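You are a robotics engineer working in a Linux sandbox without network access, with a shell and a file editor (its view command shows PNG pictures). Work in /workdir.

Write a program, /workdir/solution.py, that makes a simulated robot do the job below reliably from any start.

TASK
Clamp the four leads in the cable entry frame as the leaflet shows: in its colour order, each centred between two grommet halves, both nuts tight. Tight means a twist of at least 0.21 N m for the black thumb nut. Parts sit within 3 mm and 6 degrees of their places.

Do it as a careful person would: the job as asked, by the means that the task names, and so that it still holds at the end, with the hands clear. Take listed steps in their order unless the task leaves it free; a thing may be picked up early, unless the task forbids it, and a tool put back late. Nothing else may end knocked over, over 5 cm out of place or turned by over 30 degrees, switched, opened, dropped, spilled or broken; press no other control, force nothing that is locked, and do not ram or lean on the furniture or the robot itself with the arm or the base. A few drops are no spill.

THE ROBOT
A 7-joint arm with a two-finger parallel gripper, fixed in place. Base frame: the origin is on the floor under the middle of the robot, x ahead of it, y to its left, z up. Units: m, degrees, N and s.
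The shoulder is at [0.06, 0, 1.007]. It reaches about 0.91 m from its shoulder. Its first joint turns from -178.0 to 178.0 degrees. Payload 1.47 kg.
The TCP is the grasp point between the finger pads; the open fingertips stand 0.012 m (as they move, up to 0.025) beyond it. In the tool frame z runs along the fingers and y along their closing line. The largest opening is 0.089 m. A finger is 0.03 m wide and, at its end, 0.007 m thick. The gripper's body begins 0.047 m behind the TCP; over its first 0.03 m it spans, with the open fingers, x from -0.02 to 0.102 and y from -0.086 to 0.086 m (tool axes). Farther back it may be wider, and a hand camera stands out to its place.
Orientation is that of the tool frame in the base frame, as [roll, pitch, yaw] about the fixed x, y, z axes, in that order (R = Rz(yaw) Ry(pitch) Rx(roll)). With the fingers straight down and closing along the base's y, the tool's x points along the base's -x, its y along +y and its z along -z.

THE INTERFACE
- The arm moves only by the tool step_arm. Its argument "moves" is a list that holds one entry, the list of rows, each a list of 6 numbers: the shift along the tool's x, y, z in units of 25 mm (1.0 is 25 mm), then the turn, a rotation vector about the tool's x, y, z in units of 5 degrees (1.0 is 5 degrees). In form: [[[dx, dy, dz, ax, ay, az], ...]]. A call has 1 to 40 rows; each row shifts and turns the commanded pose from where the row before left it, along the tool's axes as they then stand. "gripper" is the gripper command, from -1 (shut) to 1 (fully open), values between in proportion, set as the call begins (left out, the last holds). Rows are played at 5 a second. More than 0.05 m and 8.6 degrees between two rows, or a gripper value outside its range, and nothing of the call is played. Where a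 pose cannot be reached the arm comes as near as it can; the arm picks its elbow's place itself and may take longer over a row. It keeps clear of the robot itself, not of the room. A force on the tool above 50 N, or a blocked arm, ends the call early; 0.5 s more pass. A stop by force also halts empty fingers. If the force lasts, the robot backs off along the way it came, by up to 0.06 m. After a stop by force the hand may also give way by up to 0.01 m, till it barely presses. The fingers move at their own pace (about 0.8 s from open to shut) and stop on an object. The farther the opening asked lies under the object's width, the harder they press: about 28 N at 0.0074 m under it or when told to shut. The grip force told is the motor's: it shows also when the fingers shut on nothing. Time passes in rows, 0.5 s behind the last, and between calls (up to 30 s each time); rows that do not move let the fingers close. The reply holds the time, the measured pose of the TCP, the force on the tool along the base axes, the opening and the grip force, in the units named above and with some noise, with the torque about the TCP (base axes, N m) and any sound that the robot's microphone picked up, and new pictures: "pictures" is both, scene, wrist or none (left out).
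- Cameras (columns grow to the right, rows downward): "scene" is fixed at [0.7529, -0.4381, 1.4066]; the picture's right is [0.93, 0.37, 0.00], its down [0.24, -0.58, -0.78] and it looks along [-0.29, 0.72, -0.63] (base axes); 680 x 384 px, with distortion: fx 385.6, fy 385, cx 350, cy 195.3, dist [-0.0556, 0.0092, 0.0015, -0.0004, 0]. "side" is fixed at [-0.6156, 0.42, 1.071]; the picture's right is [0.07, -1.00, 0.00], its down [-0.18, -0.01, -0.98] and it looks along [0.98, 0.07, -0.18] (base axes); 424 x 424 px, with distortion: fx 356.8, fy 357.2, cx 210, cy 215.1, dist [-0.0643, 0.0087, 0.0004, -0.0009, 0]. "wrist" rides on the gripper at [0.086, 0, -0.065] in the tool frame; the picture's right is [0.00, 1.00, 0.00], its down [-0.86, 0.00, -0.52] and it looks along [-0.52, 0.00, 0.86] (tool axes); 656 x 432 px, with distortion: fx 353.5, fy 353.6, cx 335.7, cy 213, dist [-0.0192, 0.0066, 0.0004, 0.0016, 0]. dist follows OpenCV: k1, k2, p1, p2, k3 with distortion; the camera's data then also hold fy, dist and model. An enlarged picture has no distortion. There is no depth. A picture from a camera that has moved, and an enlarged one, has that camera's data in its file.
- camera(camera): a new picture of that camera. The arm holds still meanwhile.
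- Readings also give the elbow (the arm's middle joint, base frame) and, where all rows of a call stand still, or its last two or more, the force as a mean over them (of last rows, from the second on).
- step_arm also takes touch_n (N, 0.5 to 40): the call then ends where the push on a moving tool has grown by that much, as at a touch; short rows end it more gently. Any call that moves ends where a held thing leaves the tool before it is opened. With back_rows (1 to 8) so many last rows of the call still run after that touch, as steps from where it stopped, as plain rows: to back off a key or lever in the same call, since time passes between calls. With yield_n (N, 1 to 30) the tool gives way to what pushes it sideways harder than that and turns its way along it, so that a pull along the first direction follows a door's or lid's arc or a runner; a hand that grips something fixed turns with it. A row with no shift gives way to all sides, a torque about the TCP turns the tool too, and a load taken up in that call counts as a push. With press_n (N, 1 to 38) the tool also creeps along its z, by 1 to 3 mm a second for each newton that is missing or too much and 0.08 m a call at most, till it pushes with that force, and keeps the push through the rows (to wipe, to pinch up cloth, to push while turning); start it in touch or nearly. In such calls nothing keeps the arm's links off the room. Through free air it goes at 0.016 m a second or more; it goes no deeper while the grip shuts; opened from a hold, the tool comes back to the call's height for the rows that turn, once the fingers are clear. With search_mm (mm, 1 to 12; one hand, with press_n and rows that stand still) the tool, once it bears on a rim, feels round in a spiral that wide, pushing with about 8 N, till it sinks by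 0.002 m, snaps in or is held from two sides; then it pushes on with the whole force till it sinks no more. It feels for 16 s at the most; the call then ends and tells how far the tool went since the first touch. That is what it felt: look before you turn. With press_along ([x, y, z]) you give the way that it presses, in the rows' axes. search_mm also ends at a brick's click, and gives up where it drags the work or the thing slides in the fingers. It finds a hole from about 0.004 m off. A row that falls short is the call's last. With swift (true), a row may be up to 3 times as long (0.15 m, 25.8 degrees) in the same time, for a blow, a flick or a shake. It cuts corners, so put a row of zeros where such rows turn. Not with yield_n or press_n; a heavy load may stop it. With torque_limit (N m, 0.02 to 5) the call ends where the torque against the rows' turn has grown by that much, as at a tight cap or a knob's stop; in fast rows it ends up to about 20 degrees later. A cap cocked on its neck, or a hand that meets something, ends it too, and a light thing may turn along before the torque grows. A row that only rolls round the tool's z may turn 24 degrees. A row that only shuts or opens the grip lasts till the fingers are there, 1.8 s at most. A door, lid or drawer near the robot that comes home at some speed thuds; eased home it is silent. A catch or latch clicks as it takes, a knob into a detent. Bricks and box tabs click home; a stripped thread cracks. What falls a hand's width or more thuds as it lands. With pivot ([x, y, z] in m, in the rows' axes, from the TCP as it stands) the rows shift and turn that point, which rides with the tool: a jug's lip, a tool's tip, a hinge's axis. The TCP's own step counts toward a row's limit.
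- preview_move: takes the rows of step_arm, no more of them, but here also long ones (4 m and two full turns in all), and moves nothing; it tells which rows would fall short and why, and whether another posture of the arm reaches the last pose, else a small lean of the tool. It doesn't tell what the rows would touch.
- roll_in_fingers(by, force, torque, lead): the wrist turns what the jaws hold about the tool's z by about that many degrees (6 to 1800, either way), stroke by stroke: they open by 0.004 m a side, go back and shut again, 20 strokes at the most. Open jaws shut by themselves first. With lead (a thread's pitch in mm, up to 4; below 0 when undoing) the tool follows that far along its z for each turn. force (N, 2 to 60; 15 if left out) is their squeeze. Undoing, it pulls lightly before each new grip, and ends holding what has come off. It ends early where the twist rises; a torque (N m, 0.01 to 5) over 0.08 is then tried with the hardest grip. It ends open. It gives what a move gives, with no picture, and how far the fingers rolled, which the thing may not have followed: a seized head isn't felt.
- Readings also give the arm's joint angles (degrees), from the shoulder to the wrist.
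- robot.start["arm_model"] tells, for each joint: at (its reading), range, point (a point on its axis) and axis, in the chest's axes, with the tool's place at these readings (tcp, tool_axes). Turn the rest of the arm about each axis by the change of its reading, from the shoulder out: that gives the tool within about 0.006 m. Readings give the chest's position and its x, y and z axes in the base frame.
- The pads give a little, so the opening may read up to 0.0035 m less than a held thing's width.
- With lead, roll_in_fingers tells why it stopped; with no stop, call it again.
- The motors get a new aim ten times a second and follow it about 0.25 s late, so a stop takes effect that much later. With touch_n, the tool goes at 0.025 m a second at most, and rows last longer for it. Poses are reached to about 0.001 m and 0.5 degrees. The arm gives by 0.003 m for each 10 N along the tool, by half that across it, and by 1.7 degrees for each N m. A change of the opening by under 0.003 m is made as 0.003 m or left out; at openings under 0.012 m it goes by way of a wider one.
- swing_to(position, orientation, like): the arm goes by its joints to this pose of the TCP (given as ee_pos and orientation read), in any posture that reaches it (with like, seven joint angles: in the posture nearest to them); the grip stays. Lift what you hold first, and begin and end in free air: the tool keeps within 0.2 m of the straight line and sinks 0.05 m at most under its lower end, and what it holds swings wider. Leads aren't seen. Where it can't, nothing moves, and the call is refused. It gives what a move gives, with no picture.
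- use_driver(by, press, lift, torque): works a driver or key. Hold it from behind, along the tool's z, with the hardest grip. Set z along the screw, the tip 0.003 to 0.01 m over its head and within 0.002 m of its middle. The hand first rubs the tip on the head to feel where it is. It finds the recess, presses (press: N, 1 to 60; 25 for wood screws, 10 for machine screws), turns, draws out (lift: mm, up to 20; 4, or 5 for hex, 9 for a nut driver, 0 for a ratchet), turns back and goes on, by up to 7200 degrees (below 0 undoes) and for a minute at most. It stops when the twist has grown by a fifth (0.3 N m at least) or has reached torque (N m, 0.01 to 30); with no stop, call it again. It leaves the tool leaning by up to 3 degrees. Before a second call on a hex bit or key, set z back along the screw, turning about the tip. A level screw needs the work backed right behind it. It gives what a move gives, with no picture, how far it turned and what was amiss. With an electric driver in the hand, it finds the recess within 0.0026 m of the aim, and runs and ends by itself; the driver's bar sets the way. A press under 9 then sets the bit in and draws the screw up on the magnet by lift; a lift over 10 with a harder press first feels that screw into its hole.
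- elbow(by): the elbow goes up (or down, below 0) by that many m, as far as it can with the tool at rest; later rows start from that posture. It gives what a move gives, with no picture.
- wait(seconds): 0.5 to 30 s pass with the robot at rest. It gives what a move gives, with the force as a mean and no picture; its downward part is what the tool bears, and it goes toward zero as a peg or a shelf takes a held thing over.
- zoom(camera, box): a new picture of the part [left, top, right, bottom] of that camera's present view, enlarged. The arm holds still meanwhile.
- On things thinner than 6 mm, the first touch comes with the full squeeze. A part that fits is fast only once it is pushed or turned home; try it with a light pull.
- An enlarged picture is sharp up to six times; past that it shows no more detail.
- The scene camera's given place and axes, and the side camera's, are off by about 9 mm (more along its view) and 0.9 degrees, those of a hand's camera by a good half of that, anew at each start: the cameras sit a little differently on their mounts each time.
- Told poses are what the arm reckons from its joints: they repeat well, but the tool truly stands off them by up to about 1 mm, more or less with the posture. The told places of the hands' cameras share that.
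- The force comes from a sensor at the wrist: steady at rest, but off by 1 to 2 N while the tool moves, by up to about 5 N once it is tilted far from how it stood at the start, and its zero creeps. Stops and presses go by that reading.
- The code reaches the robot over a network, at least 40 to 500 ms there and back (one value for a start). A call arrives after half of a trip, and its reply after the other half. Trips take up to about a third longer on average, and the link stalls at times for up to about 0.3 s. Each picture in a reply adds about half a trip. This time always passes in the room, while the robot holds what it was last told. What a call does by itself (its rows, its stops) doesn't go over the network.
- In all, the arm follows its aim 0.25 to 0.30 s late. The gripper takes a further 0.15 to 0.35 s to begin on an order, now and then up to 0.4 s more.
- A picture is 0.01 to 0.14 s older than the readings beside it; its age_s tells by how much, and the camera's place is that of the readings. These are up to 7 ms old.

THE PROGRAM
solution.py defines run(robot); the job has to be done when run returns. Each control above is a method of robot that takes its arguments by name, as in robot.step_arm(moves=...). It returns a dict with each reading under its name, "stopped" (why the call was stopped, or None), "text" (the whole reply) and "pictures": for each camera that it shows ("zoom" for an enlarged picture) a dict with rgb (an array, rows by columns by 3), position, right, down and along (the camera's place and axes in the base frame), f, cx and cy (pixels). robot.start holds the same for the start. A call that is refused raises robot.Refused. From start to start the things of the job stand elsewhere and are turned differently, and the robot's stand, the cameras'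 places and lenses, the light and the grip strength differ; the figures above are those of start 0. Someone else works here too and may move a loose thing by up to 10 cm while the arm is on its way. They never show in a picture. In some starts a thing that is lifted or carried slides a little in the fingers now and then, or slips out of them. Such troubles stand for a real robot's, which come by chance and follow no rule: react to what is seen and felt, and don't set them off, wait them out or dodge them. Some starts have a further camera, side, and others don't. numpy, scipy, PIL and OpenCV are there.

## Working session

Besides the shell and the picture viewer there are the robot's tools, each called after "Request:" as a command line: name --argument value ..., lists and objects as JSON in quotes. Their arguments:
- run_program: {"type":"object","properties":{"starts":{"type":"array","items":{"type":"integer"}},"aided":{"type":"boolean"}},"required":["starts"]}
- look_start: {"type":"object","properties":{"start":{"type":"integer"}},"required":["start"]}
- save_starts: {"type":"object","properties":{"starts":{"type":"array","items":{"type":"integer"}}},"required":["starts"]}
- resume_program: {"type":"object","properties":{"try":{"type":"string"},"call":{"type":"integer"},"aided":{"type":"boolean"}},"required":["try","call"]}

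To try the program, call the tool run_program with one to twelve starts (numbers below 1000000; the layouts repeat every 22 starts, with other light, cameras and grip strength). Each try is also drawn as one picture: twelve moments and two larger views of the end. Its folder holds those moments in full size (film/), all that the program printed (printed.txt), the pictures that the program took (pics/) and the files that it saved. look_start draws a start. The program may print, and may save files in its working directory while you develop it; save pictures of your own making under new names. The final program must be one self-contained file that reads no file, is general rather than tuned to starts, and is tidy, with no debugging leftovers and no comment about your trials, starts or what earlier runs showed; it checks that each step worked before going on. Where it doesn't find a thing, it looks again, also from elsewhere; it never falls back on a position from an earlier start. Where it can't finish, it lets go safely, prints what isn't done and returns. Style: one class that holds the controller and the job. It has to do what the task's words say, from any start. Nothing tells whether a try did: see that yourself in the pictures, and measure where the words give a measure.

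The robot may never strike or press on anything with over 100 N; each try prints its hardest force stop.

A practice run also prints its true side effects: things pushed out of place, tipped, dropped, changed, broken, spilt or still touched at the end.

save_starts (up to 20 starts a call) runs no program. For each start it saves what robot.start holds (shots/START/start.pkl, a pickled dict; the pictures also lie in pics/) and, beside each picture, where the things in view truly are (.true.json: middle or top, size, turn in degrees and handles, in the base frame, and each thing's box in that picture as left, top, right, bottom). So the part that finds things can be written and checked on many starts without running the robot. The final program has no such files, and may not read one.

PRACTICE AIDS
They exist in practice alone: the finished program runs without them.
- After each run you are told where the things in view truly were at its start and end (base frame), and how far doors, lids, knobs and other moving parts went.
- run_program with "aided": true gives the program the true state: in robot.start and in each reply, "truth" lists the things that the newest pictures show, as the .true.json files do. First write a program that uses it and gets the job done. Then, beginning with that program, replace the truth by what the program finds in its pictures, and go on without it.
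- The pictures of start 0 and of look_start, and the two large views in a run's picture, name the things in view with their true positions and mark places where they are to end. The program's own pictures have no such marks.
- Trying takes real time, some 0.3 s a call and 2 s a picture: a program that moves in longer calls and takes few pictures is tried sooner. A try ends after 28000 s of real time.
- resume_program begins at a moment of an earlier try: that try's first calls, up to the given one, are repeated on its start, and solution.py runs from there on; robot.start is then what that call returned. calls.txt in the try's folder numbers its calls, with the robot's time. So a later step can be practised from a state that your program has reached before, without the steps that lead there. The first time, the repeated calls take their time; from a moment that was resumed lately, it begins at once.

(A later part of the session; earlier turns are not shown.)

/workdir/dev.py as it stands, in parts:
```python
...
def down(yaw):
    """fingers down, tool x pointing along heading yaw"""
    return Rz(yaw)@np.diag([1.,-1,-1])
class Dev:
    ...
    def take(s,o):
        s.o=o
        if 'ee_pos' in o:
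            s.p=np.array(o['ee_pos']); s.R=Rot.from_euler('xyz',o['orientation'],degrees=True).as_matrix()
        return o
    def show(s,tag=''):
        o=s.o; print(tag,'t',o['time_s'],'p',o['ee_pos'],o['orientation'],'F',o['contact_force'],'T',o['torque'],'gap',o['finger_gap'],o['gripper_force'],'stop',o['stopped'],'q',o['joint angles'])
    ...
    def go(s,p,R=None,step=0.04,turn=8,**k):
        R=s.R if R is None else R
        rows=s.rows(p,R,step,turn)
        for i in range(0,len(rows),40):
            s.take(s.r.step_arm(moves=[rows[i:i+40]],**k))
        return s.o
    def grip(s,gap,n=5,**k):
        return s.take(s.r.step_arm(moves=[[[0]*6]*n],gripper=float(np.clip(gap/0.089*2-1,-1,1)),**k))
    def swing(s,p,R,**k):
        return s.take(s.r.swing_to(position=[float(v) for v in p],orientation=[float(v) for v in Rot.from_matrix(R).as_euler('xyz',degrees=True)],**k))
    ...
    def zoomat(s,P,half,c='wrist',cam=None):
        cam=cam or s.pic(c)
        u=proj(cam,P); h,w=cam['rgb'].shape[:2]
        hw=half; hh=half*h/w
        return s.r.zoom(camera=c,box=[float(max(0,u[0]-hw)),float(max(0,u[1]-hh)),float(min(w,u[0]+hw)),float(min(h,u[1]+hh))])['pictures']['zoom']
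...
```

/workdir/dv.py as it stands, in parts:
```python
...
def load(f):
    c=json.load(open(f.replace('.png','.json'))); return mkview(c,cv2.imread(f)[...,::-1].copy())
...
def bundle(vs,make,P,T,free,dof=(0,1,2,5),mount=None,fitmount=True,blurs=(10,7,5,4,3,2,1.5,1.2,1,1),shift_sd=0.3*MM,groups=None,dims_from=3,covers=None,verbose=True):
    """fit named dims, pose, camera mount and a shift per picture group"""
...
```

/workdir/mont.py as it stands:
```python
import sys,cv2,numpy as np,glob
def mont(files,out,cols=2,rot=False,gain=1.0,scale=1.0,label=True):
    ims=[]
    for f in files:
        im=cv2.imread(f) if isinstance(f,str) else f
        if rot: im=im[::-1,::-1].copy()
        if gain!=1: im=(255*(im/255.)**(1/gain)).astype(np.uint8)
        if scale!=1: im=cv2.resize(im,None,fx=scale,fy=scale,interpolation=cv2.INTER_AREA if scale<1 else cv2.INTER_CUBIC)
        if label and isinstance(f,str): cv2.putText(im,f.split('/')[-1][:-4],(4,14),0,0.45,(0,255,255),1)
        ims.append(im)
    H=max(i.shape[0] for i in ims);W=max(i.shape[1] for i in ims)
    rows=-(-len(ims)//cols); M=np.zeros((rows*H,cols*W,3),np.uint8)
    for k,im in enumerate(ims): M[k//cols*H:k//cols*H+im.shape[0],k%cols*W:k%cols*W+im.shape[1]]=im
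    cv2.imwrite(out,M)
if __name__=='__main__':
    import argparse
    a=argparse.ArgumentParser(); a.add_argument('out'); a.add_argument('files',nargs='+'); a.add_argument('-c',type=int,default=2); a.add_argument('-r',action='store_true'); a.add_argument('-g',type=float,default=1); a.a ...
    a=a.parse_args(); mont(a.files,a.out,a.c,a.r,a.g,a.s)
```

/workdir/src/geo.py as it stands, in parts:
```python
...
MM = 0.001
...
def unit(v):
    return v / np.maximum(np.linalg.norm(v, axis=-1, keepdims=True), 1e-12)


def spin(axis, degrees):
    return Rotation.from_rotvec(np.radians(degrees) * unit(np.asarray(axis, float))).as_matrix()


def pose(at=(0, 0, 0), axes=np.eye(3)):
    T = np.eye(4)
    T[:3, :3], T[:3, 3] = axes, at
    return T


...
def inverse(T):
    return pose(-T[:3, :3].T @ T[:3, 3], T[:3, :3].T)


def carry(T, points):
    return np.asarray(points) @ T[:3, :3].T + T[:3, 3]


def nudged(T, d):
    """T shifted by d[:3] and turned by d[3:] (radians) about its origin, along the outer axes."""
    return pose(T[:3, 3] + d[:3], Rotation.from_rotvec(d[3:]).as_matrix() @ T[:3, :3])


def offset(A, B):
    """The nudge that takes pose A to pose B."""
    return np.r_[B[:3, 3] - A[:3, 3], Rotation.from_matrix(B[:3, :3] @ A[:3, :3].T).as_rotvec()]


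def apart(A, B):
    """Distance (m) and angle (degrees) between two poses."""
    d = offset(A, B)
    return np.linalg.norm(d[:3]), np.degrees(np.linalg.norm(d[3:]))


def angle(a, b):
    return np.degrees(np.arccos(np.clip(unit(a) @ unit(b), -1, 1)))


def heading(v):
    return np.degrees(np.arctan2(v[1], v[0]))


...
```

View /workdir/tmp/a.png

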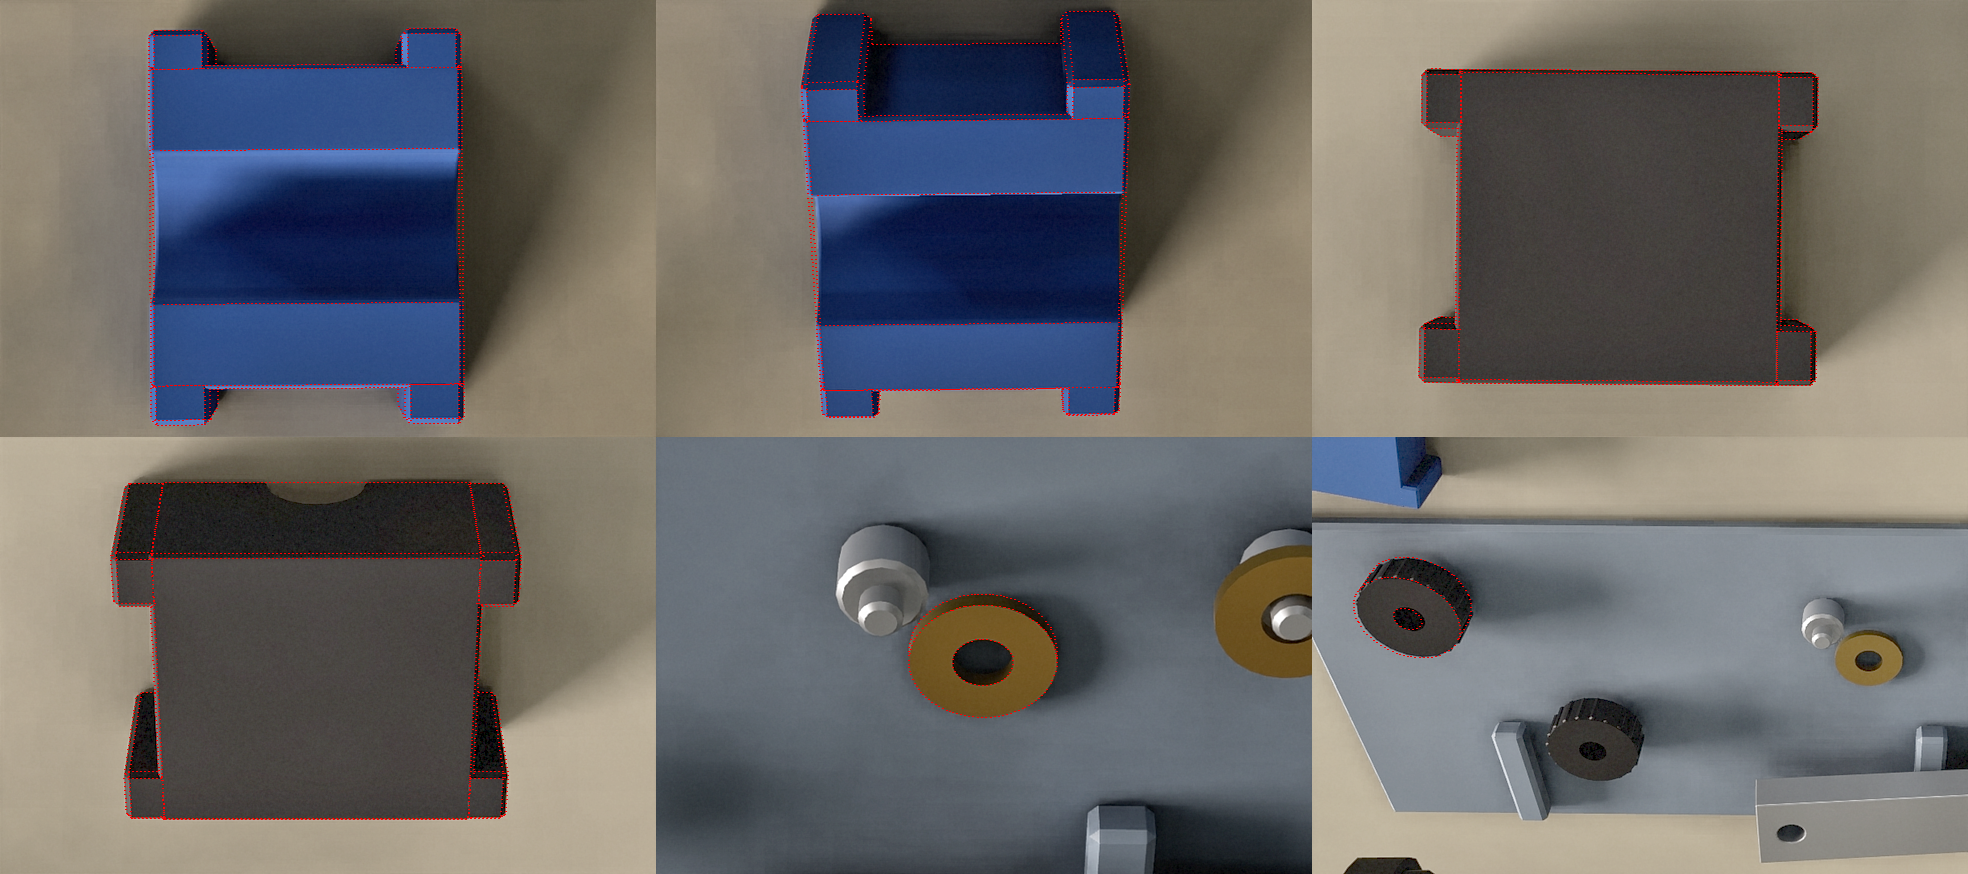

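View /workdir/tmp/b.png

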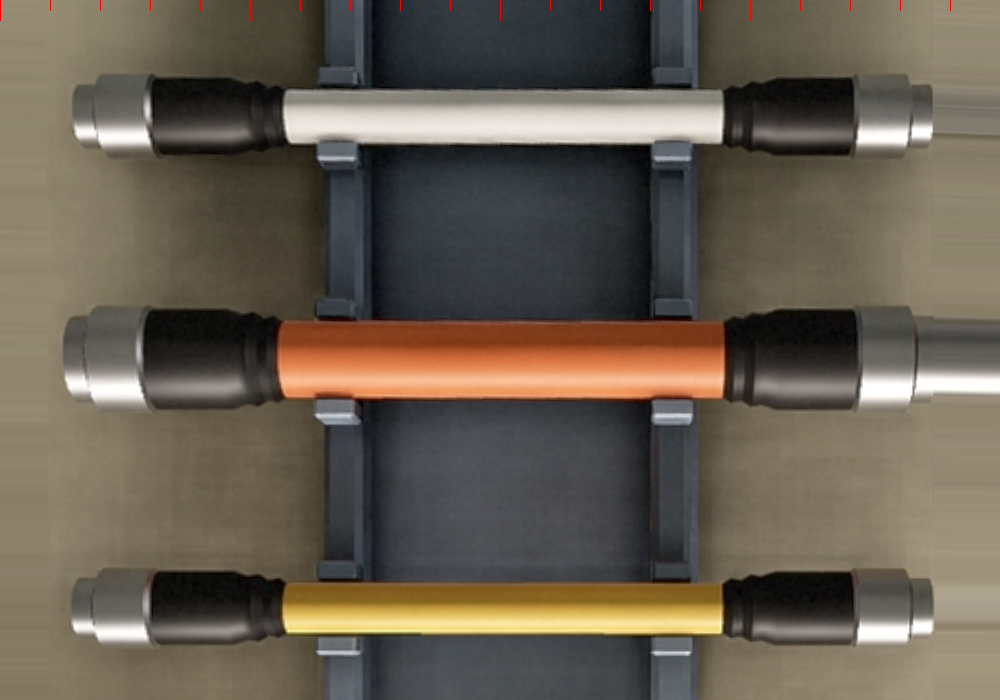

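```bash
cd /workdir; cat > solution.py <<'EOF'
import sys; sys.path.insert(0,'/workdir')
from dev import *
def run(robot):
    d=Dev(robot)
    P=np.array([0.40,0.235,0.80]); R=down(-20)
    d.swing(P,R,like=[35,10,0,120,0,50,55]); d.show()
    # does a row start from the commanded or the measured pose?
    for i in range(3):
        d.take(robot.step_arm(moves=[[[0,0,0,0,0,0]]])); print(d.p-P)
    for i in range(3):
        d.take(robot.step_arm(moves=[[[0.012,0,0,0,0,0]]])); print(d.R.T@(d.p-P))
    sc=robot.start['pictures']['side']
    for gap in (0.089,0.06,0.046,0.034,0.021,0.01,0.0):
        d.go(P,R); d.grip(gap); d.show(gap)
        robot.zoom(camera='wrist',box=[0,0,656,432])
        d.zoomat(P+[0,0,0.01],45,'side',sc)
        d.go([P[0],P[1],0.768],R)
        o=d.go([P[0],P[1],0.748],R,step=0.001,touch_n=3); d.show('  touch')
        d.take(robot.wait(seconds=0.6)); d.show('  wait')
    print(o['text']); print(d.o['text'])
    d.go(P,R)
EOF
```

```text
(no output)
```

Request:
run_program --starts '[6]'

```text
start 6: the program ran to its end; ended at 67 s after 57 calls; force stops 0; side effects: none; picture: runs/010_start6/film.png
truly, at the start (base frame, m): cable entry frame middle [0.327, 0.493, 0.782], turned 68.0 degrees; orange sample lead middle [0.131, 0.605, 0.765], turned -45.0 degrees; blue grommet half middle [0.236, 0.324, 0.749], turned 174.0 degrees; blue grommet half middle [0.588, 0.11, 0.749], turned -57.0 degrees; yellow sample lead middle [0.166, 0.569, 0.763], turned -45.0 degrees; black grommet half middle [0.42, 0.144, 0.749], turned -24.0 degrees; black grommet half middle [0.484, 0.021, 0.749], turned -77.0 degrees; green sample lead middle [0.058, 0.779, 0.751], turned -40.0 degrees; blue grommet half middle [0.68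, 0.029, 0.749], turned -176.0 degrees; blue grommet half middle [0.441, 0.338, 0.749], turned -67.0 degrees; white sample lead middle [0.095, 0.64, 0.763], turned -45.0 degrees; black grommet half middle [0.569, -0.055, 0.749], turned 100.0 degrees; black grommet half middle [0.307, 0.221, 0.749], turned -71.0 degrees; clamp bar middle [0.537, 0.358, 0.756], turned -46.0 degrees; brass washer middle [0.507, 0.281, 0.756], turned -137.0 degrees; brass washer middle [0.548, 0.263, 0.747], turned -141.0 degrees
truly, at the end (base frame, m): cable entry frame middle [0.327, 0.493, 0.782], turned 68.0 degrees; orange sample lead middle [0.131, 0.605, 0.765], turned -45.0 degrees; blue grommet half middle [0.236, 0.324, 0.749], turned 174.0 degrees; blue grommet half middle [0.588, 0.11, 0.749], turned -57.0 degrees; yellow sample lead middle [0.166, 0.569, 0.763], turned -45.0 degrees; black grommet half middle [0.42, 0.144, 0.749], turned -24.0 degrees; black grommet half middle [0.484, 0.021, 0.749], turned -77.0 degrees; green sample lead middle [0.058, 0.779, 0.751], turned -40.0 degrees; blue grommet half middle [0.68, 0.029, 0.749], turned -176.0 degrees; blue grommet half middle [0.441, 0.338, 0.749], turned -67.0 degrees; white sample lead middle [0.095, 0.64, 0.763], turned -45.0 degrees; black grommet half middle [0.569, -0.055, 0.749], turned 100.0 degrees; black grommet half middle [0.307, 0.221, 0.749], turned -71.0 degrees; clamp bar middle [0.537, 0.358, 0.756], turned -46.0 degrees; brass washer middle [0.507, 0.281, 0.756], turned -137.0 degrees; brass washer middle [0.548, 0.263, 0.747], turned -141.0 degrees
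ot q [35.8, 12.4, -1.1, 140.8, 0.3, 26.9, 54.5]
  wait t 50.7 p [0.3997, 0.2352, 0.7644] [179.9, 0.0, -20.0] F [0.0, 0.3, -0.1] T [-0.04, 0.02, 0.02] gap 0.0208 0.1 stop None q [35.8, 12.3, -1.0, 140.9, 0.4, 26.9, 54.5]
0.01 t 53.8 p [0.4, 0.2355, 0.8001] [179.9, 0.0, -20.0] F [0.2, 0.4, -0.3] T [-0.05, 0.01, 0.03] gap 0.0099 0.1 stop None q [35.7, 6.7, -1.0, 140.3, 0.1, 33.1, 54.6]
  touch t 56.9 p [0.4004, 0.2346, 0.7645] [-180.0, -0.1, -19.9] F [0.1, 0.2, 0.0] T [-0.05, 0.03, 0.02] gap 0.0099 0.1 stop stopped in row 6: the force on the tool changed by as much as was asked; the commanded pose now lies on the row's line, as far along as the tool got q [35.5, 12.4, -0.9, 140.9, 0.3, 26.6, 54.3]
  wait t 58.2 p [0.4004, 0.2346, 0.7645] [-179.9, -0.1, -19.9] F [0.2, 0.2, -0.1] T [-0.03, 0.03, 0.02] gap 0.0099 0.0 stop None q [35.5, 12.3, -0.9, 140.9, 0.3, 26.6, 54.3]
0.0 t 61.2 p [0.3997, 0.2351, 0.7996] [-179.9, -0.1, -20.0] F [0.0, 0.3, -0.5] T [-0.05, 0.0, 0.03] gap 0.0 21.7 stop None q [35.5, 6.6, -0.8, 140.6, 0.1, 32.6, 54.6]
  touch t 64.5 p [0.4003, 0.2349, 0.7634] [179.9, 0.1, -19.9] F [0.0, 0.1, -0.4] T [-0.03, 0.0, 0.03] gap 0.0 21.0 stop stopped in row 7: the force on the tool changed by as much as was asked; the commanded pose now lies on the row's line, as far along as the tool got q [35.2, 12.6, -0.6, 140.7, 0.4, 26.9, 54.3]
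  wait t 65.8 p [0.4004, 0.235, 0.7634] [179.9, 0.1, -19.9] F [0.1, 0.1, -0.4] T [-0.03, 0.0, 0.02] gap 0.0 21.2 stop None q [35.2, 12.6, -0.6, 140.7, 0.4, 26.9, 54.2]
time_s: 64.5
ee_pos: [0.4003, 0.2349, 0.7634]
orientation: [179.9, 0.1, -19.9]
contact_force: [0.0, 0.1, -0.4]
torque: [-0.03, 0.0, 0.03]
finger_gap: 0.0
gripper_force: 21.0
joint angles: [35.2, 12.6, -0.6, 140.7, 0.4, 26.9, 54.3]
elbow: [0.154, 0.066, 1.2818]
joints allow a turn about the tool's z of: [160.0, -270.0]
chest position: [-0.0001, 0.0001, 1.0069]
chest axes: [[1.0, 0.0, 0.0], [0.0, 1.0, 0.0], [0.0, 0.0, 1.0]]
stopped in row 7: the force on the tool changed by as much as was asked; the commanded pose now lies on the row's line, as far along as the tool got
time_s: 65.8
ee_pos: [0.4004, 0.235, 0.7634]
orientation: [179.9, 0.1, -19.9]
contact_force: [0.1, 0.1, -0.4]
mean force: [0.11, 0.07, -0.33]
torque: [-0.03, 0.0, 0.02]
finger_gap: 0.0
gripper_force: 21.2
joint angles: [35.2, 12.6, -0.6, 140.7, 0.4, 26.9, 54.2]
elbow: [0.154, 0.066, 1.2818]
chest position: [-0.0001, 0.0001, 1.0069]
chest axes: [[1.0, 0.0, 0.0], [0.0, 1.0, 0.0], [0.0, 0.0, 1.0]]
```

```bash
cd /workdir; cut -c1-150 runs/010_start6/printed.txt | head -30;  f=(runs/010_start6/pics/*zoom.png); python3 mont.py tmp/a.png ${f[0]} ${f[6]} ${f[10]} ${f[1]} ${f[7]} ${f[11]} -c 3 -g 1.8
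```

```text
 t 4.1 p [0.4001, 0.2348, 0.8003] [-179.8, 0.0, -20.0] F [-0.1, -0.1, 0.0] T [0.0, 0.0, 0.02] gap 0.0888 0.0 stop None q [41.9, 6.6, -7.1, 140.5, 1.8,
[ 0.0001 -0.0002  0.0003]
[ 0.0001 -0.0002  0.0003]
[ 0.0001 -0.0002  0.0003]
[ 0.0002  0.0002 -0.0003]
[ 0.0002  0.0002 -0.0003]
[ 0.0015  0.0003 -0.0003]
0.089 t 12.2 p [0.3998, 0.2351, 0.7992] [-179.8, 0.0, -19.9] F [-0.2, 0.0, -0.1] T [0.01, -0.04, 0.02] gap 0.0888 0.1 stop None q [41.8, 6.7, -7.1, 14
  touch t 17.9 p [0.4, 0.2355, 0.7514] [179.9, 0.2, -19.9] F [0.0, 0.2, -0.1] T [-0.02, -0.03, 0.03] gap 0.0888 0.1 stop stopped in row 19: the force 
  wait t 19.2 p [0.4, 0.2354, 0.7514] [179.9, 0.2, -19.9] F [-0.2, 0.1, -0.2] T [-0.02, -0.04, 0.02] gap 0.0888 0.3 stop None q [36.5, 14.6, -1.7, 140
0.06 t 22.4 p [0.3996, 0.2348, 0.7998] [-179.9, -0.1, -20.0] F [-0.1, 0.1, -0.1] T [-0.02, -0.01, 0.02] gap 0.06 0.1 stop None q [36.6, 6.5, -1.9, 140
  touch t 26.5 p [0.4004, 0.2351, 0.7603] [-180.0, -0.1, -20.0] F [0.0, 0.0, 0.3] T [-0.03, 0.0, 0.03] gap 0.06 0.1 stop stopped in row 10: the force 
  wait t 27.7 p [0.4003, 0.2351, 0.7603] [-179.9, -0.1, -19.9] F [0.1, 0.1, 0.0] T [-0.04, 0.01, 0.03] gap 0.06 0.3 stop None q [36.4, 13.0, -1.6, 141
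0.046 t 30.7 p [0.3993, 0.2352, 0.8002] [-179.9, -0.1, -20.5] F [0.0, 0.1, -0.4] T [-0.03, -0.01, 0.02] gap 0.0461 0.1 stop None q [36.5, 6.4, -1.7, 1
  touch t 34.2 p [0.4007, 0.2347, 0.7628] [179.8, 0.3, -19.9] F [-0.2, -0.2, 0.1] T [0.0, -0.01, 0.02] gap 0.0461 0.0 stop stopped in row 8: the force
  wait t 35.5 p [0.4008, 0.2348, 0.7628] [179.8, 0.3, -19.9] F [-0.1, -0.1, -0.1] T [-0.01, 0.0, 0.02] gap 0.0461 0.1 stop None q [36.1, 12.8, -1.4, 1
0.034 t 38.7 p [0.399, 0.2344, 0.7993] [-179.9, -0.1, -20.0] F [0.0, -0.1, -0.5] T [0.01, -0.01, 0.02] gap 0.0339 0.1 stop None q [36.2, 6.5, -1.5, 14
  touch t 42.0 p [0.4005, 0.2358, 0.7639] [-179.9, -0.1, -20.0] F [0.1, 0.3, -0.1] T [-0.04, 0.0, 0.04] gap 0.0339 0.1 stop stopped in row 6: the forc
  wait t 43.2 p [0.4005, 0.2358, 0.7639] [-179.9, -0.1, -20.0] F [0.1, 0.3, -0.2] T [-0.04, 0.02, 0.04] gap 0.0339 0.2 stop None q [36.0, 12.5, -1.3, 
0.021 t 46.2 p [0.4001, 0.2345, 0.8] [179.9, 0.0, -20.0] F [0.1, 0.0, -0.4] T [-0.02, 0.01, 0.03] gap 0.0208 0.1 stop None q [35.9, 6.6, -1.3, 140.4, 
  touch t 49.4 p [0.3998, 0.2352, 0.7643] [179.9, 0.0, -20.0] F [0.0, 0.4, 0.3] T [-0.06, -0.01, 0.02] gap 0.0208 0.0 stop stopped in row 6: the force
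  wait t 50.7 p [0.3997, 0.2352, 0.7644] [179.9, 0.0, -20.0] F [0.0, 0.3, -0.1] T [-0.04, 0.02, 0.02] gap 0.0208 0.1 stop None q [35.8, 12.3, -1.0, 14
0.01 t 53.8 p [0.4, 0.2355, 0.8001] [179.9, 0.0, -20.0] F [0.2, 0.4, -0.3] T [-0.05, 0.01, 0.03] gap 0.0099 0.1 stop None q [35.7, 6.7, -1.0, 140.3, 0
  touch t 56.9 p [0.4004, 0.2346, 0.7645] [-180.0, -0.1, -19.9] F [0.1, 0.2, 0.0] T [-0.05, 0.03, 0.02] gap 0.0099 0.1 stop stopped in row 6: the forc
  wait t 58.2 p [0.4004, 0.2346, 0.7645] [-179.9, -0.1, -19.9] F [0.2, 0.2, -0.1] T [-0.03, 0.03, 0.02] gap 0.0099 0.0 stop None q [35.5, 12.3, -0.9, 
0.0 t 61.2 p [0.3997, 0.2351, 0.7996] [-179.9, -0.1, -20.0] F [0.0, 0.3, -0.5] T [-0.05, 0.0, 0.03] gap 0.0 21.7 stop None q [35.5, 6.6, -0.8, 140.6, 
  touch t 64.5 p [0.4003, 0.2349, 0.7634] [179.9, 0.1, -19.9] F [0.0, 0.1, -0.4] T [-0.03, 0.0, 0.03] gap 0.0 21.0 stop stopped in row 7: the force on
  wait t 65.8 p [0.4004, 0.235, 0.7634] [179.9, 0.1, -19.9] F [0.1, 0.1, -0.4] T [-0.03, 0.0, 0.02] gap 0.0 21.2 stop None q [35.2, 12.6, -0.6, 140.7,
time_s: 64.5
ee_pos: [0.4003, 0.2349, 0.7634]
```

View /workdir/tmp/a.png

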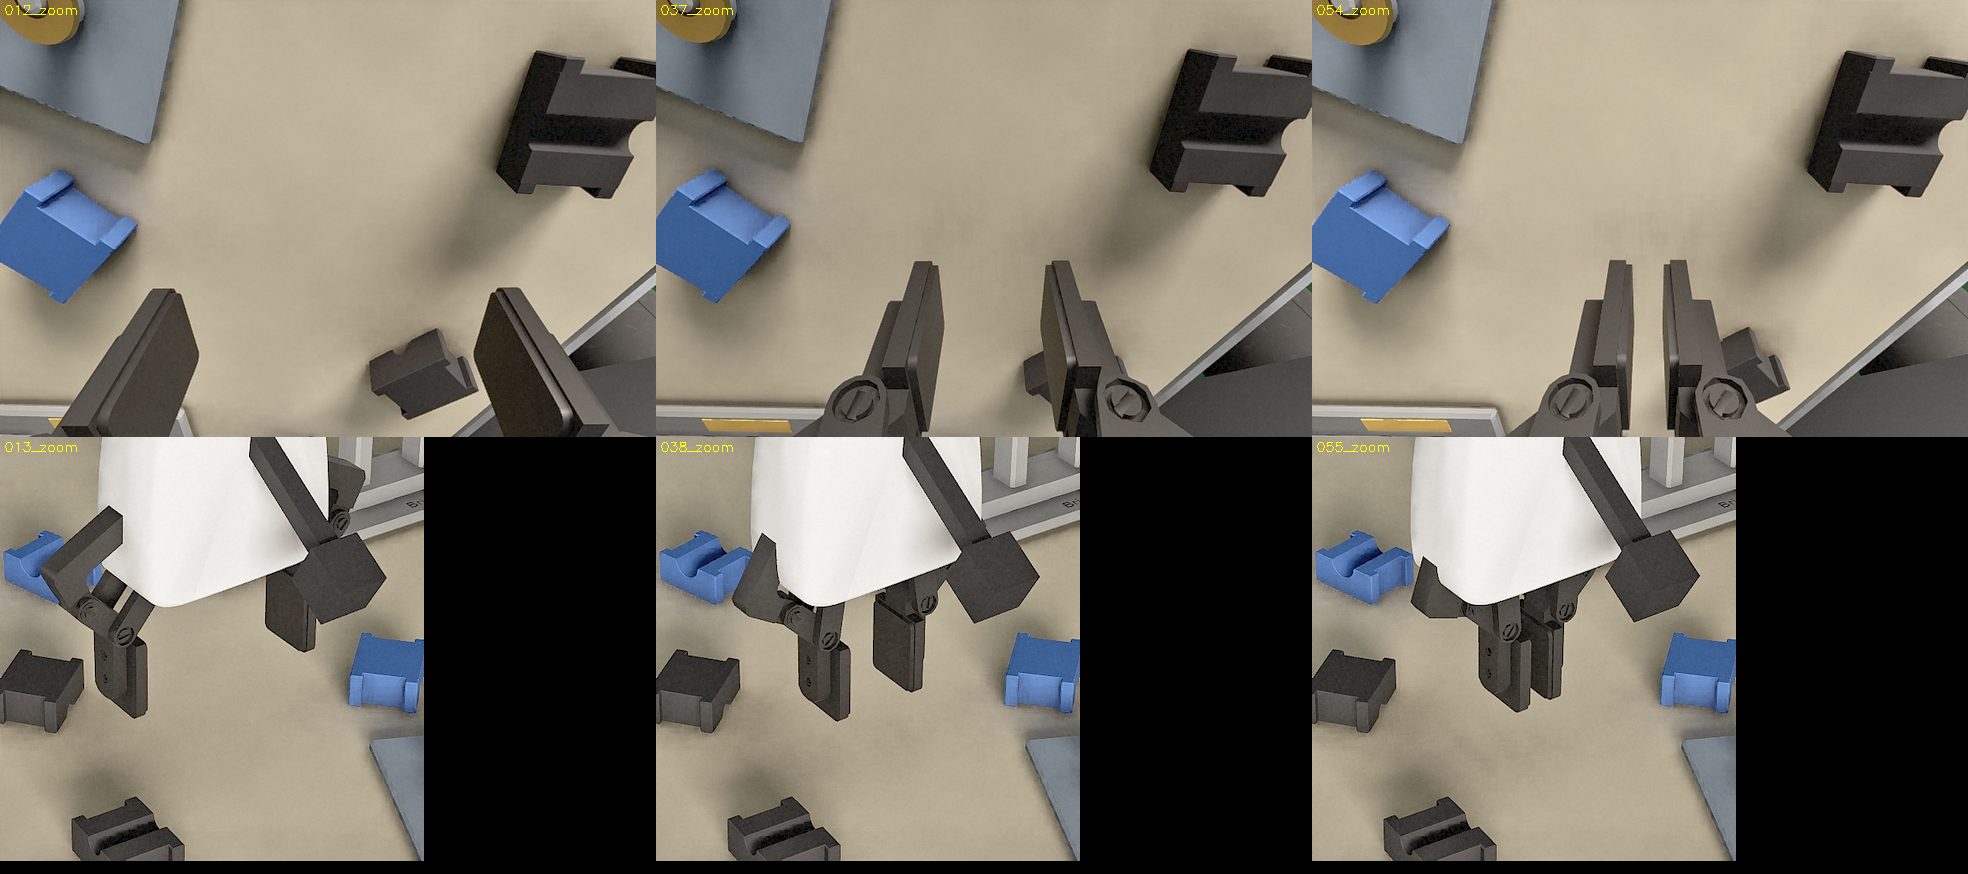

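```bash
cd /workdir; cat > solution.py <<'EOF'
import sys; sys.path.insert(0,'/workdir')
from dev import *
def run(robot):
    d=Dev(robot); rng=np.random.default_rng(0)
    P=np.array([0.40,0.235,0.90]); R=down(-20)
    d.swing(P,R,like=[35,10,0,120,0,50,55])
    s=dict(p=P.copy(),R=R.copy())
    def go(p,R,hold=0,**k):
        rows=d.rows(p,R,p0=s['p'],R0=s['R'],**k)+[[0]*6]*hold; d.take(robot.step_arm(moves=[rows])); s['p']=np.array(p); s['R']=R
        return np.r_[(d.p-p)*1000,np.degrees(Rot.from_matrix(d.R@R.T).as_rotvec())].round(1)
    print('small steps x')
    for i in range(10): print(go(P+[0.0003*i,0,0],R))
    for mag,hold in ((0.03,0),(0.03,3),(0.003,0)):
        E=np.array([go(P+rng.normal(size=3)*mag,R,hold) for i in range(10)]); print(mag,hold,E.mean(0),E.std(0))
    print('repeat same approach')
    for i in range(4):
        go(P+[0,0,0.02],R); print(go(P,R,step=0.004))
    print('descend')
    for i in range(12): print(go(P-[0,0,0.003*i],R))
    print('wait')
    for i in range(2): d.take(robot.wait(seconds=2)); print((d.p-s['p'])*1000)
EOF
```

```text
(no output)
```

Request:
run_program --starts '[1]'

```text
start 1: the program ran to its end; ended at 81 s after 63 calls; force stops 0; side effects: none; picture: runs/011_start1/film.png
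truly, at the start (base frame, m): 
truly, at the end (base frame, m): 
small steps x
[-0.4  0.6  0.4 -0.1  0.  -0. ]
[ 0.3  0.2  0.1 -0.1  0.  -0. ]
[ 0.   0.3  0.2 -0.1  0.  -0. ]
[-0.3  0.3  0.2 -0.1  0.  -0. ]
[ 0.2  0.6  0.2 -0.1  0.  -0. ]
[-0.1  0.7  0.3 -0.1  0.  -0. ]
[-0.4  0.7  0.3 -0.1  0.  -0. ]
[ 0.5 -0.5  0.4 -0.1  0.  -0. ]
[ 0.2 -0.4  0.4 -0.1  0.  -0. ]
[-0.1 -0.4  0.4 -0.1  0.  -0. ]
0.03 0 [-0.11  0.28 -0.17 -0.07  0.05  0.01] [0.5262 0.36   0.4244 0.0781 0.0922 0.03  ]
0.03 3 [ 0.3  -0.16  0.04 -0.08  0.    0.  ] [0.1095 0.2154 0.2107 0.04   0.     0.    ]
0.003 0 [-0.01 -0.6   0.1  -0.06 -0.01  0.  ] [0.3176 0.3256 0.2145 0.049  0.03   0.    ]
repeat same approach
[ 0.  -0.7  0.1 -0.1  0.  -0. ]
[ 0.2 -0.5  0.2 -0.1  0.  -0. ]
[-0.3 -0.3  0.5 -0.1  0.  -0. ]
[-0.2 -0.3  0.7 -0.1  0.  -0. ]
descend
[-0.1 -0.2  1.1 -0.1  0.  -0. ]
[-0.4 -0.1  0.9 -0.1  0.  -0. ]
[ 0.  -0.4  0.9 -0.1  0.  -0. ]
[-0.3 -0.3  0.9 -0.1  0.  -0. ]
[ 0.3  0.1  0.9 -0.1  0.  -0. ]
[ 0.2  0.   0.6 -0.1  0.  -0. ]
[-0.1 -0.2  0.7 -0.1  0.  -0. ]
[ 0.2 -0.5  0.8 -0.1  0.  -0. ]
[ 0.3  0.   1.1 -0.1  0.  -0. ]
[ 0.3  0.1  1.  -0.1  0.  -0. ]
[ 0.3  0.   0.7 -0.1  0.  -0. ]
[-0.6 -1.1  0.5 -0.1  0.  -0. ]
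wait
[-0.5 -1.   0.8]
[-0.5 -1.   0.8]
```

```bash
cd /workdir; cat > t_cal.py <<'EOF'
exec(open('t_frame.py').read().split('P=dict')[0])
import re
P=dict(bz=8,bb=2,rx=112,ry=17,rz=19,rb=1,pitch=48,dx=6,dy=10,dz=55.4,db=2,e0=90,e1=112,ey=10,ez=55.4,eb=2,sr=4,sz=83.4,sb=2.3,st=3,sx=101,l0=-97,l1=-47,l2=-34,l3=-22,lz=8.25)
_,T,M=pickle.load(open('tmp/frame2.pk','rb')); T[2,3]+=0.0005
ee=[eval(m) for m in re.findall(r' p (\[[^]]*\])',open('runs/009_start6/printed.txt').read())]
vs=[load(f) for f in sorted(glob.glob('runs/009_start6/pics/*zoom.png'))]
bl=(5,4,3,3,2,2,1.5,1.5,1.2,1,1,1,1,1)
_,T,M=bundle(vs,make,P,T,[],mount=M,blurs=bl,shift_sd=1*MM)
C=np.c_[[0,1,0],[-0.8558,0,-0.5173],[-0.5173,0,0.8558]]
for v,e in zip(vs,ee): v.told[:3,3]=e+v.told[:3,:3]@C.T@[0.086,0,-0.064]
_,T,M=bundle(vs,make,P,T,[],mount=M,blurs=bl,shift_sd=1*MM)
import dv
for px in (0,-1):
    dv.PIX=px; vs=[load(f) for f in sorted(glob.glob('runs/008_start6/pics/*zoom.png'))[:12]]
    _,T,M=pickle.load(open('tmp/frame2.pk','rb')); T[2,3]+=0.0005
    bundle(vs,make,P,T,[],mount=M,blurs=bl,shift_sd=1*MM,groups=[i//3 for i in range(12)])
EOF
python3 t_cal.py
```

```text
fit [[0.9, 0.68], [0.93, 0.55], [0.92, 0.45], [0.98, 0.58], [0.94, 0.6], [0.96, 0.59], [0.92, 0.56], [0.9, 0.48], [0.9, 0.44]]
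T [0.3281 0.4919 0.7394] 68.58730593352233 mount [-0.0131  3.0057  2.0339  0.6367  0.2518 -0.318 ]
{}
shifts [[-0.11, 0.1, -0.22], [-0.24, -0.09, 0.15], [0.04, -0.22, -0.01], [-0.02, 0.14, 0.24], [0.05, -0.01, -0.06], [0.09, 0.03, 0.27], [-0.09, 0.07, -0.55], [0.36, -0.04, -0.14], [-0.07, 0.03, 0.3]]
fit [[0.9, 0.68], [0.93, 0.56], [0.92, 0.44], [0.97, 0.58], [0.94, 0.6], [0.96, 0.59], [0.92, 0.56], [0.9, 0.48], [0.9, 0.44]]
T [0.327  0.4923 0.7408] 68.58860211980183 mount [-0.0545  3.2806  0.8625  0.6366  0.2512 -0.32  ]
{}
shifts [[-0.19, -0.11, -0.26], [-0.29, -0.05, -0.1], [0.01, 0.23, -0.2], [-0.29, 0.1, 0.42], [0.09, 0.25, 0.34], [-0.06, 0.12, 0.27], [0.09, -0.26, -0.63], [0.6, -0.36, -0.12], [0.02, 0.07, 0.29]]
fit [[0.88, 0.53], [0.94, 0.45], [0.96, 0.53], [0.89, 0.57], [0.95, 0.32], [0.95, 0.3], [0.9, 0.59], [0.92, 0.32], [0.93, 0.28], [0.91, 0.49], [0.96, 0.55], [0.96, 0.49]]
T [0.3279 0.4922 0.7388] 68.38899993475285 mount [-0.3048  2.3613  2.4468  0.6451  0.3393 -0.0852]
{}
shifts [[0.37, 0.52, 0.3], [-0.24, -0.29, -0.07], [-0.05, -0.57, -0.59], [-0.08, 0.34, 0.37]]
fit [[0.89, 0.53], [0.94, 0.49], [0.97, 0.49], [0.9, 0.6], [0.95, 0.33], [0.96, 0.31], [0.9, 0.63], [0.92, 0.33], [0.94, 0.28], [0.92, 0.38], [0.96, 0.55], [0.95, 0.49]]
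T [0.3279 0.4922 0.7388] 68.39599422739393 mount [-0.4616  2.3161  2.439   0.6752  0.3196 -0.09  ]
{}
shifts [[0.37, 0.52, 0.32], [-0.24, -0.29, -0.06], [-0.05, -0.58, -0.58], [-0.08, 0.34, 0.31]]
```

```bash
cd /workdir; cat > exp.py <<'EOF'
from dv import *
SH=np.array([0.06,0,0])
def down(yaw): return spin(Z,yaw)@np.diag([1.,-1,-1])
def tip(gap): return (-30.4+np.sqrt(55**2-(gap/MM/2-9)**2))*MM
def polar(T):
    p=T[:3,3]-SH; th=heading(p); L=spin(Z,-th)@T[:3,:3]
    ax=np.cross(-Z,L[:,2]); tilt=unit(ax)*np.radians(angle(-Z,L[:,2]))
    return np.r_[th,np.hypot(p[0],p[1]),p[2],heading((Rotation.from_rotvec(-tilt).as_matrix()@L)[:,0]),tilt]
def unpolar(c):
    B=spin(Z,c[0]); return pose(SH+B@[c[1],0,c[2]],B@Rotation.from_rotvec(c[4:]).as_matrix()@down(c[3]))
class E:
    def __init__(s,robot): s.r=robot; s.take(robot.start); s.aim=s.T.copy()
    def take(s,o):
        s.o=o; s.T=pose(o['ee_pos'],Rotation.from_euler('xyz',o['orientation'],degrees=True).as_matrix()); s.gap=o['finger_gap']; s.F=np.array(o.get('mean force',o['contact_force'])); return o
    def show(s,tag='',ref=None):
        o=s.o; p=s.T[:3,3] if ref is None else carry(inverse(ref),s.T[:3,3])
        print(tag,'t',o['time_s'],'p',(p*1000).round(1),'F',s.F,'T',o['torque'],'gap',o['finger_gap'],o['gripper_force'],(o['stopped'] or '')[:30])
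    def follow(s,path,hold=0,**k):
        rows=[];a=s.aim
        for T in path:
            d=inverse(a)@T; rows.append([float(v) for v in np.r_[d[:3,3]/0.025,Rotation.from_matrix(d[:3,:3]).as_rotvec(degrees=True)/5]]); a=T
        rows+=[[0.]*6]*hold
        for i in range(0,len(rows),40):
            s.take(s.r.step_arm(moves=[rows[i:i+40]],**k))
            if s.o['stopped']: s.aim=pose(s.T[:3,3],a[:3,:3]); return
        s.aim=a
    def line(s,T,step=0.03,**k):
        d=offset(s.aim,T); n=int(max(1,np.ceil(np.linalg.norm(d[:3])/step),np.ceil(np.degrees(np.linalg.norm(d[3:]))/8)))
        s.follow([nudged(s.aim,d*(i+1)/n) for i in range(n)],**k)
    def arc(s,T,**k):
        a,b=polar(s.aim),polar(T); fine=[unpolar(a+(b-a)*t) for t in np.linspace(0,1,21)]
        m=np.max([apart(u,v) for u,v in zip(fine,fine[1:])],0)*20; n=int(np.ceil(max(m[0]/0.045,m[1]/8,1)))
        s.follow([unpolar(a+(b-a)*(i+1)/n) for i in range(n)],**k)
    def settle(s,T):
        s.line(T,hold=3)
        for i in range(3):
            d=offset(s.T,T)
            if np.linalg.norm(d[:2])<0.25*MM: break
            s.follow([nudged(s.aim,np.r_[d[:3]*.7,0,0,0])],hold=3)
    def grip(s,gap): s.follow([],hold=1,gripper=float(np.clip(gap/0.0445-1,-1,1)))
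    def up(s,z=0.88,**k): T=s.aim.copy(); T[2,3]=z; s.line(T,**k)
    def zoom(s,box=(0,0,656,432)): return s.r.zoom(camera='wrist',box=list(box))
    def best(s,p,yaw):
        return min((pose(p,down(y)) for y in (yaw,yaw+180)),key=lambda T:abs(polar(T)[3]))
    def over(s,T,z=0.88): U=T.copy(); U[2,3]=z; s.up(max(z,0.88)); s.arc(U)
    def pick(s,xy,yaw,tipz,w,op=0.012,T=None):
        T=s.best([*xy,tipz+tip(w)],yaw) if T is None else T
        s.over(T); s.grip(w+op); s.settle(pose([0,0,.03])@T); s.line(T,step=0.004,touch_n=4,hold=2); s.show('down'); s.grip(0); s.show('grip'); s.up(s.aim[2,3]+0.04,hold=3); s.show('lift'); s.zoom((170,130,500,400))
        return T
EOF
cat > solution.py <<'EOF'
import sys; sys.path.insert(0,'/workdir')
from exp import *
def run(robot):
    e=E(robot)
    F=pose([0.327,0.4923,0.74],spin(Z,68.5))
    e.pick((0.2358,0.3230),174.5,0.748,0.034)
    for dx,dy in ((0,0),(1,0),(0,1.5),(2,0),(0,0)):
        T=e.best(carry(F,np.array([-72+dx,dy,19+8+23.9])*MM),68.5)
        e.over(T); e.settle(pose([0,0,.04])@T); e.show(f'above {dx} {dy}',F); e.zoom()
        e.line(pose([0,0,-.002])@T,step=0.003,touch_n=6); e.show('  in',F); e.follow([],hold=3); e.show('  hold',F)
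    e.grip(0.046); e.up(); e.zoom()
    # washer lying flat on the tray
    e.pick((0.5475,0.2632),-135+20,0.7462,0.021,op=0.006)
    T=e.best(carry(F,np.array([-101,0,56+24.4])*MM),68.5)
    e.over(T); e.settle(pose([0,0,.032])@T); e.zoom((170,130,500,400)); e.line(T,step=0.002,touch_n=4); e.show('washer',F); e.zoom((170,130,500,400))
    e.grip(0.03); e.up(); e.zoom()
    e.pick((0.6235,0.1540),0,0.749,0.030)
    T=e.best(carry(F,np.array([-101,0,83.4+3+24])*MM),68.5)
    e.over(T); e.settle(pose([0,0,.006])@T); e.zoom((170,130,500,400)); e.line(pose([0,0,-.01])@T,step=0.001,touch_n=4); e.show('nut',F); e.zoom((170,130,500,400))
EOF
```

```text
(no output)
```

Request:
run_program --starts '[6]'

```text
start 6: the program ran to its end; ended at 140 s after 95 calls; force stops 0; side effects: ef nut1 is still touched; picture: runs/012_start6/film.png
truly, at the start (base frame, m): cable entry frame middle [0.327, 0.493, 0.782], turned 68.0 degrees; orange sample lead middle [0.131, 0.605, 0.765], turned -45.0 degrees; blue grommet half middle [0.236, 0.324, 0.749], turned 174.0 degrees; blue grommet half middle [0.588, 0.11, 0.749], turned -57.0 degrees; yellow sample lead middle [0.166, 0.569, 0.763], turned -45.0 degrees; black grommet half middle [0.42, 0.144, 0.749], turned -24.0 degrees; black grommet half middle [0.484, 0.021, 0.749], turned -77.0 degrees; green sample lead middle [0.058, 0.779, 0.751], turned -40.0 degrees; blue grommet half middle [0.68, 0.029, 0.749], turned -176.0 degrees; blue grommet half middle [0.441, 0.338, 0.749], turned -67.0 degrees; white sample lead middle [0.095, 0.64, 0.763], turned -45.0 degrees; black grommet half middle [0.569, -0.055, 0.749], turned 100.0 degrees; black grommet half middle [0.307, 0.221, 0.749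], turned -71.0 degrees; clamp bar middle [0.537, 0.358, 0.756], turned -46.0 degrees; brass washer middle [0.507, 0.281, 0.756], turned -137.0 degrees; brass washer middle [0.548, 0.263, 0.747], turned -141.0 degrees
truly, at the end (base frame, m): cable entry frame middle [0.326, 0.493, 0.782], turned 68.0 degrees; orange sample lead middle [0.131, 0.605, 0.765], turned -45.0 degrees; blue grommet half middle [0.3, 0.426, 0.769], turned -112.0 degrees; blue grommet half middle [0.588, 0.11, 0.749], turned -57.0 degrees; yellow sample lead middle [0.166, 0.569, 0.763], turned -45.0 degrees; black grommet half middle [0.42, 0.144, 0.749], turned -24.0 degrees; black grommet half middle [0.484, 0.021, 0.749], turned -77.0 degrees; green sample lead middle [0.058, 0.779, 0.751], turned -40.0 degrees; blue grommet half middle [0.68, 0.029, 0.749], turned -176.0 degrees; blue grommet half middle [0.441, 0.338, 0.749], turned -67.0 degrees; white sample lead middle [0.095, 0.64, 0.763], turned -45.0 degrees; black grommet half middle [0.569, -0.055, 0.749], turned 100.0 degrees; black grommet half middle [0.307, 0.221, 0.749], turned -71.0 degrees; clamp bar middle [0.537, 0.358, 0.756], turned -46.0 degrees; brass washer middle [0.507, 0.281, 0.756], turned -137.0 degrees; brass washer middle [0.551, 0.263, 0.747], turned -141.0 degrees
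ft t 19.4 p [235.3 322.  811.9] F [-0.15 -0.11 -0.56] T [0.02, 0.01, 0.02] gap 0.0328 25.7 
above 0 0 t 29.9 p [-71.5  -0.4  90.9] F [ 0.15  0.05 -0.47] T [-0.01, 0.02, 0.02] gap 0.0328 26.1 
  in t 31.6 p [-71.9   0.4  87. ] F [-0.5  0.8 -0.3] T [-0.01, -0.02, 0.0] gap 0.0336 25.5 stopped in row 4: the force on
  hold t 32.9 p [-72.    0.1  87. ] F [-0.34  0.44 -0.4 ] T [-0.03, -0.04, 0.01] gap 0.0339 26.1 
above 1 0 t 41.2 p [-70.7  -0.1  91. ] F [ 0.03  0.07 -0.61] T [-0.03, -0.01, 0.03] gap 0.0339 26.1 
  in t 42.9 p [-70.8   0.2  87. ] F [-0.4  0.  -0.2] T [-0.04, 0.02, 0.01] gap 0.0339 25.7 stopped in row 4: the force on
  hold t 44.2 p [-70.7   0.1  87.1] F [-0.34  0.12 -0.38] T [-0.03, 0.04, 0.01] gap 0.0339 25.9 
above 0 1.5 t 52.5 p [-72.7   1.7  91.1] F [ 0.2   0.33 -0.55] T [-0.07, 0.02, 0.02] gap 0.0339 26.1 
  in t 56.4 p [-71.8   1.4  52.4] F [1.4 0.7 0.6] T [0.04, 0.04, -0.01] gap 0.0339 25.5 stopped in row 14: the force o
  hold t 57.7 p [-71.8   1.4  52.4] F [0.83 0.69 0.13] T [-0.03, 0.01, -0.01] gap 0.0339 26.4 
above 2 0 t 63.1 p [-70.   -0.   90.9] F [ 0.19  0.38 -0.56] T [-0.07, 0.04, 0.02] gap 0.0339 26.2 
  in t 64.7 p [-69.9  -0.2  88.1] F [ 0.  -0.5 -0.3] T [-0.04, 0.03, 0.02] gap 0.0339 25.5 stopped in row 4: the force on
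  hold t 66.0 p [-69.6  -0.2  88.4] F [ 0.05 -0.24 -0.5 ] T [-0.02, 0.02, 0.03] gap 0.0339 26.0 
above 0 0 t 74.2 p [-72.4  -0.6  91.5] F [ 0.04  0.31 -0.66] T [-0.04, 0.01, 0.03] gap 0.0339 26.8 
  in t 76.1 p [-71.9   0.3  86.6] F [0.1 0.3 0. ] T [-0.08, 0.03, 0.01] gap 0.0339 26.0 stopped in row 5: the force on
  hold t 77.4 p [-71.8   0.3  86.4] F [ 0.16  0.36 -0.6 ] T [-0.07, 0.01, 0.01] gap 0.0339 25.8 
down t 93.9 p [547.6 262.7 771.5] F [ 0.08  0.36 -0.36] T [-0.06, -0.01, 0.02] gap 0.0264 0.0 
grip t 95.4 p [547.7 263.4 771.7] F [ 2.26  1.23 -0.95] T [-0.02, -0.02, 0.03] gap 0.0 20.7 
lift t 97.1 p [547.8 261.8 811.6] F [ 0.03  0.26 -0.39] T [-0.08, 0.02, 0.01] gap 0.0 21.3 
washer t 105.8 p [-100.8    0.4  107.8] F [-0.5 -0.4  1.9] T [-0.11, 0.03, 0.03] gap 0.0 20.5 stopped in row 5: the force on
down t 123.2 p [623.6 153.2 773.4] F [ 0.12  0.63 -0.41] T [-0.11, 0.0, 0.02] gap 0.0419 0.1 
grip t 125.2 p [623.7 153.3 773.6] F [ 0.07  0.56 -0.36] T [-0.09, -0.01, 0.02] gap 0.0301 26.1 
lift t 126.9 p [623.9 153.3 813.2] F [-0.15  0.25 -0.36] T [-0.04, -0.01, 0.03] gap 0.0301 25.9 
nut t 140.0 p [-101.     0.1  111.7] F [-0.4  0.9 -0.2] T [-0.07, 0.0, 0.02] gap 0.0301 26.1 stopped in row 8: the force on
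```

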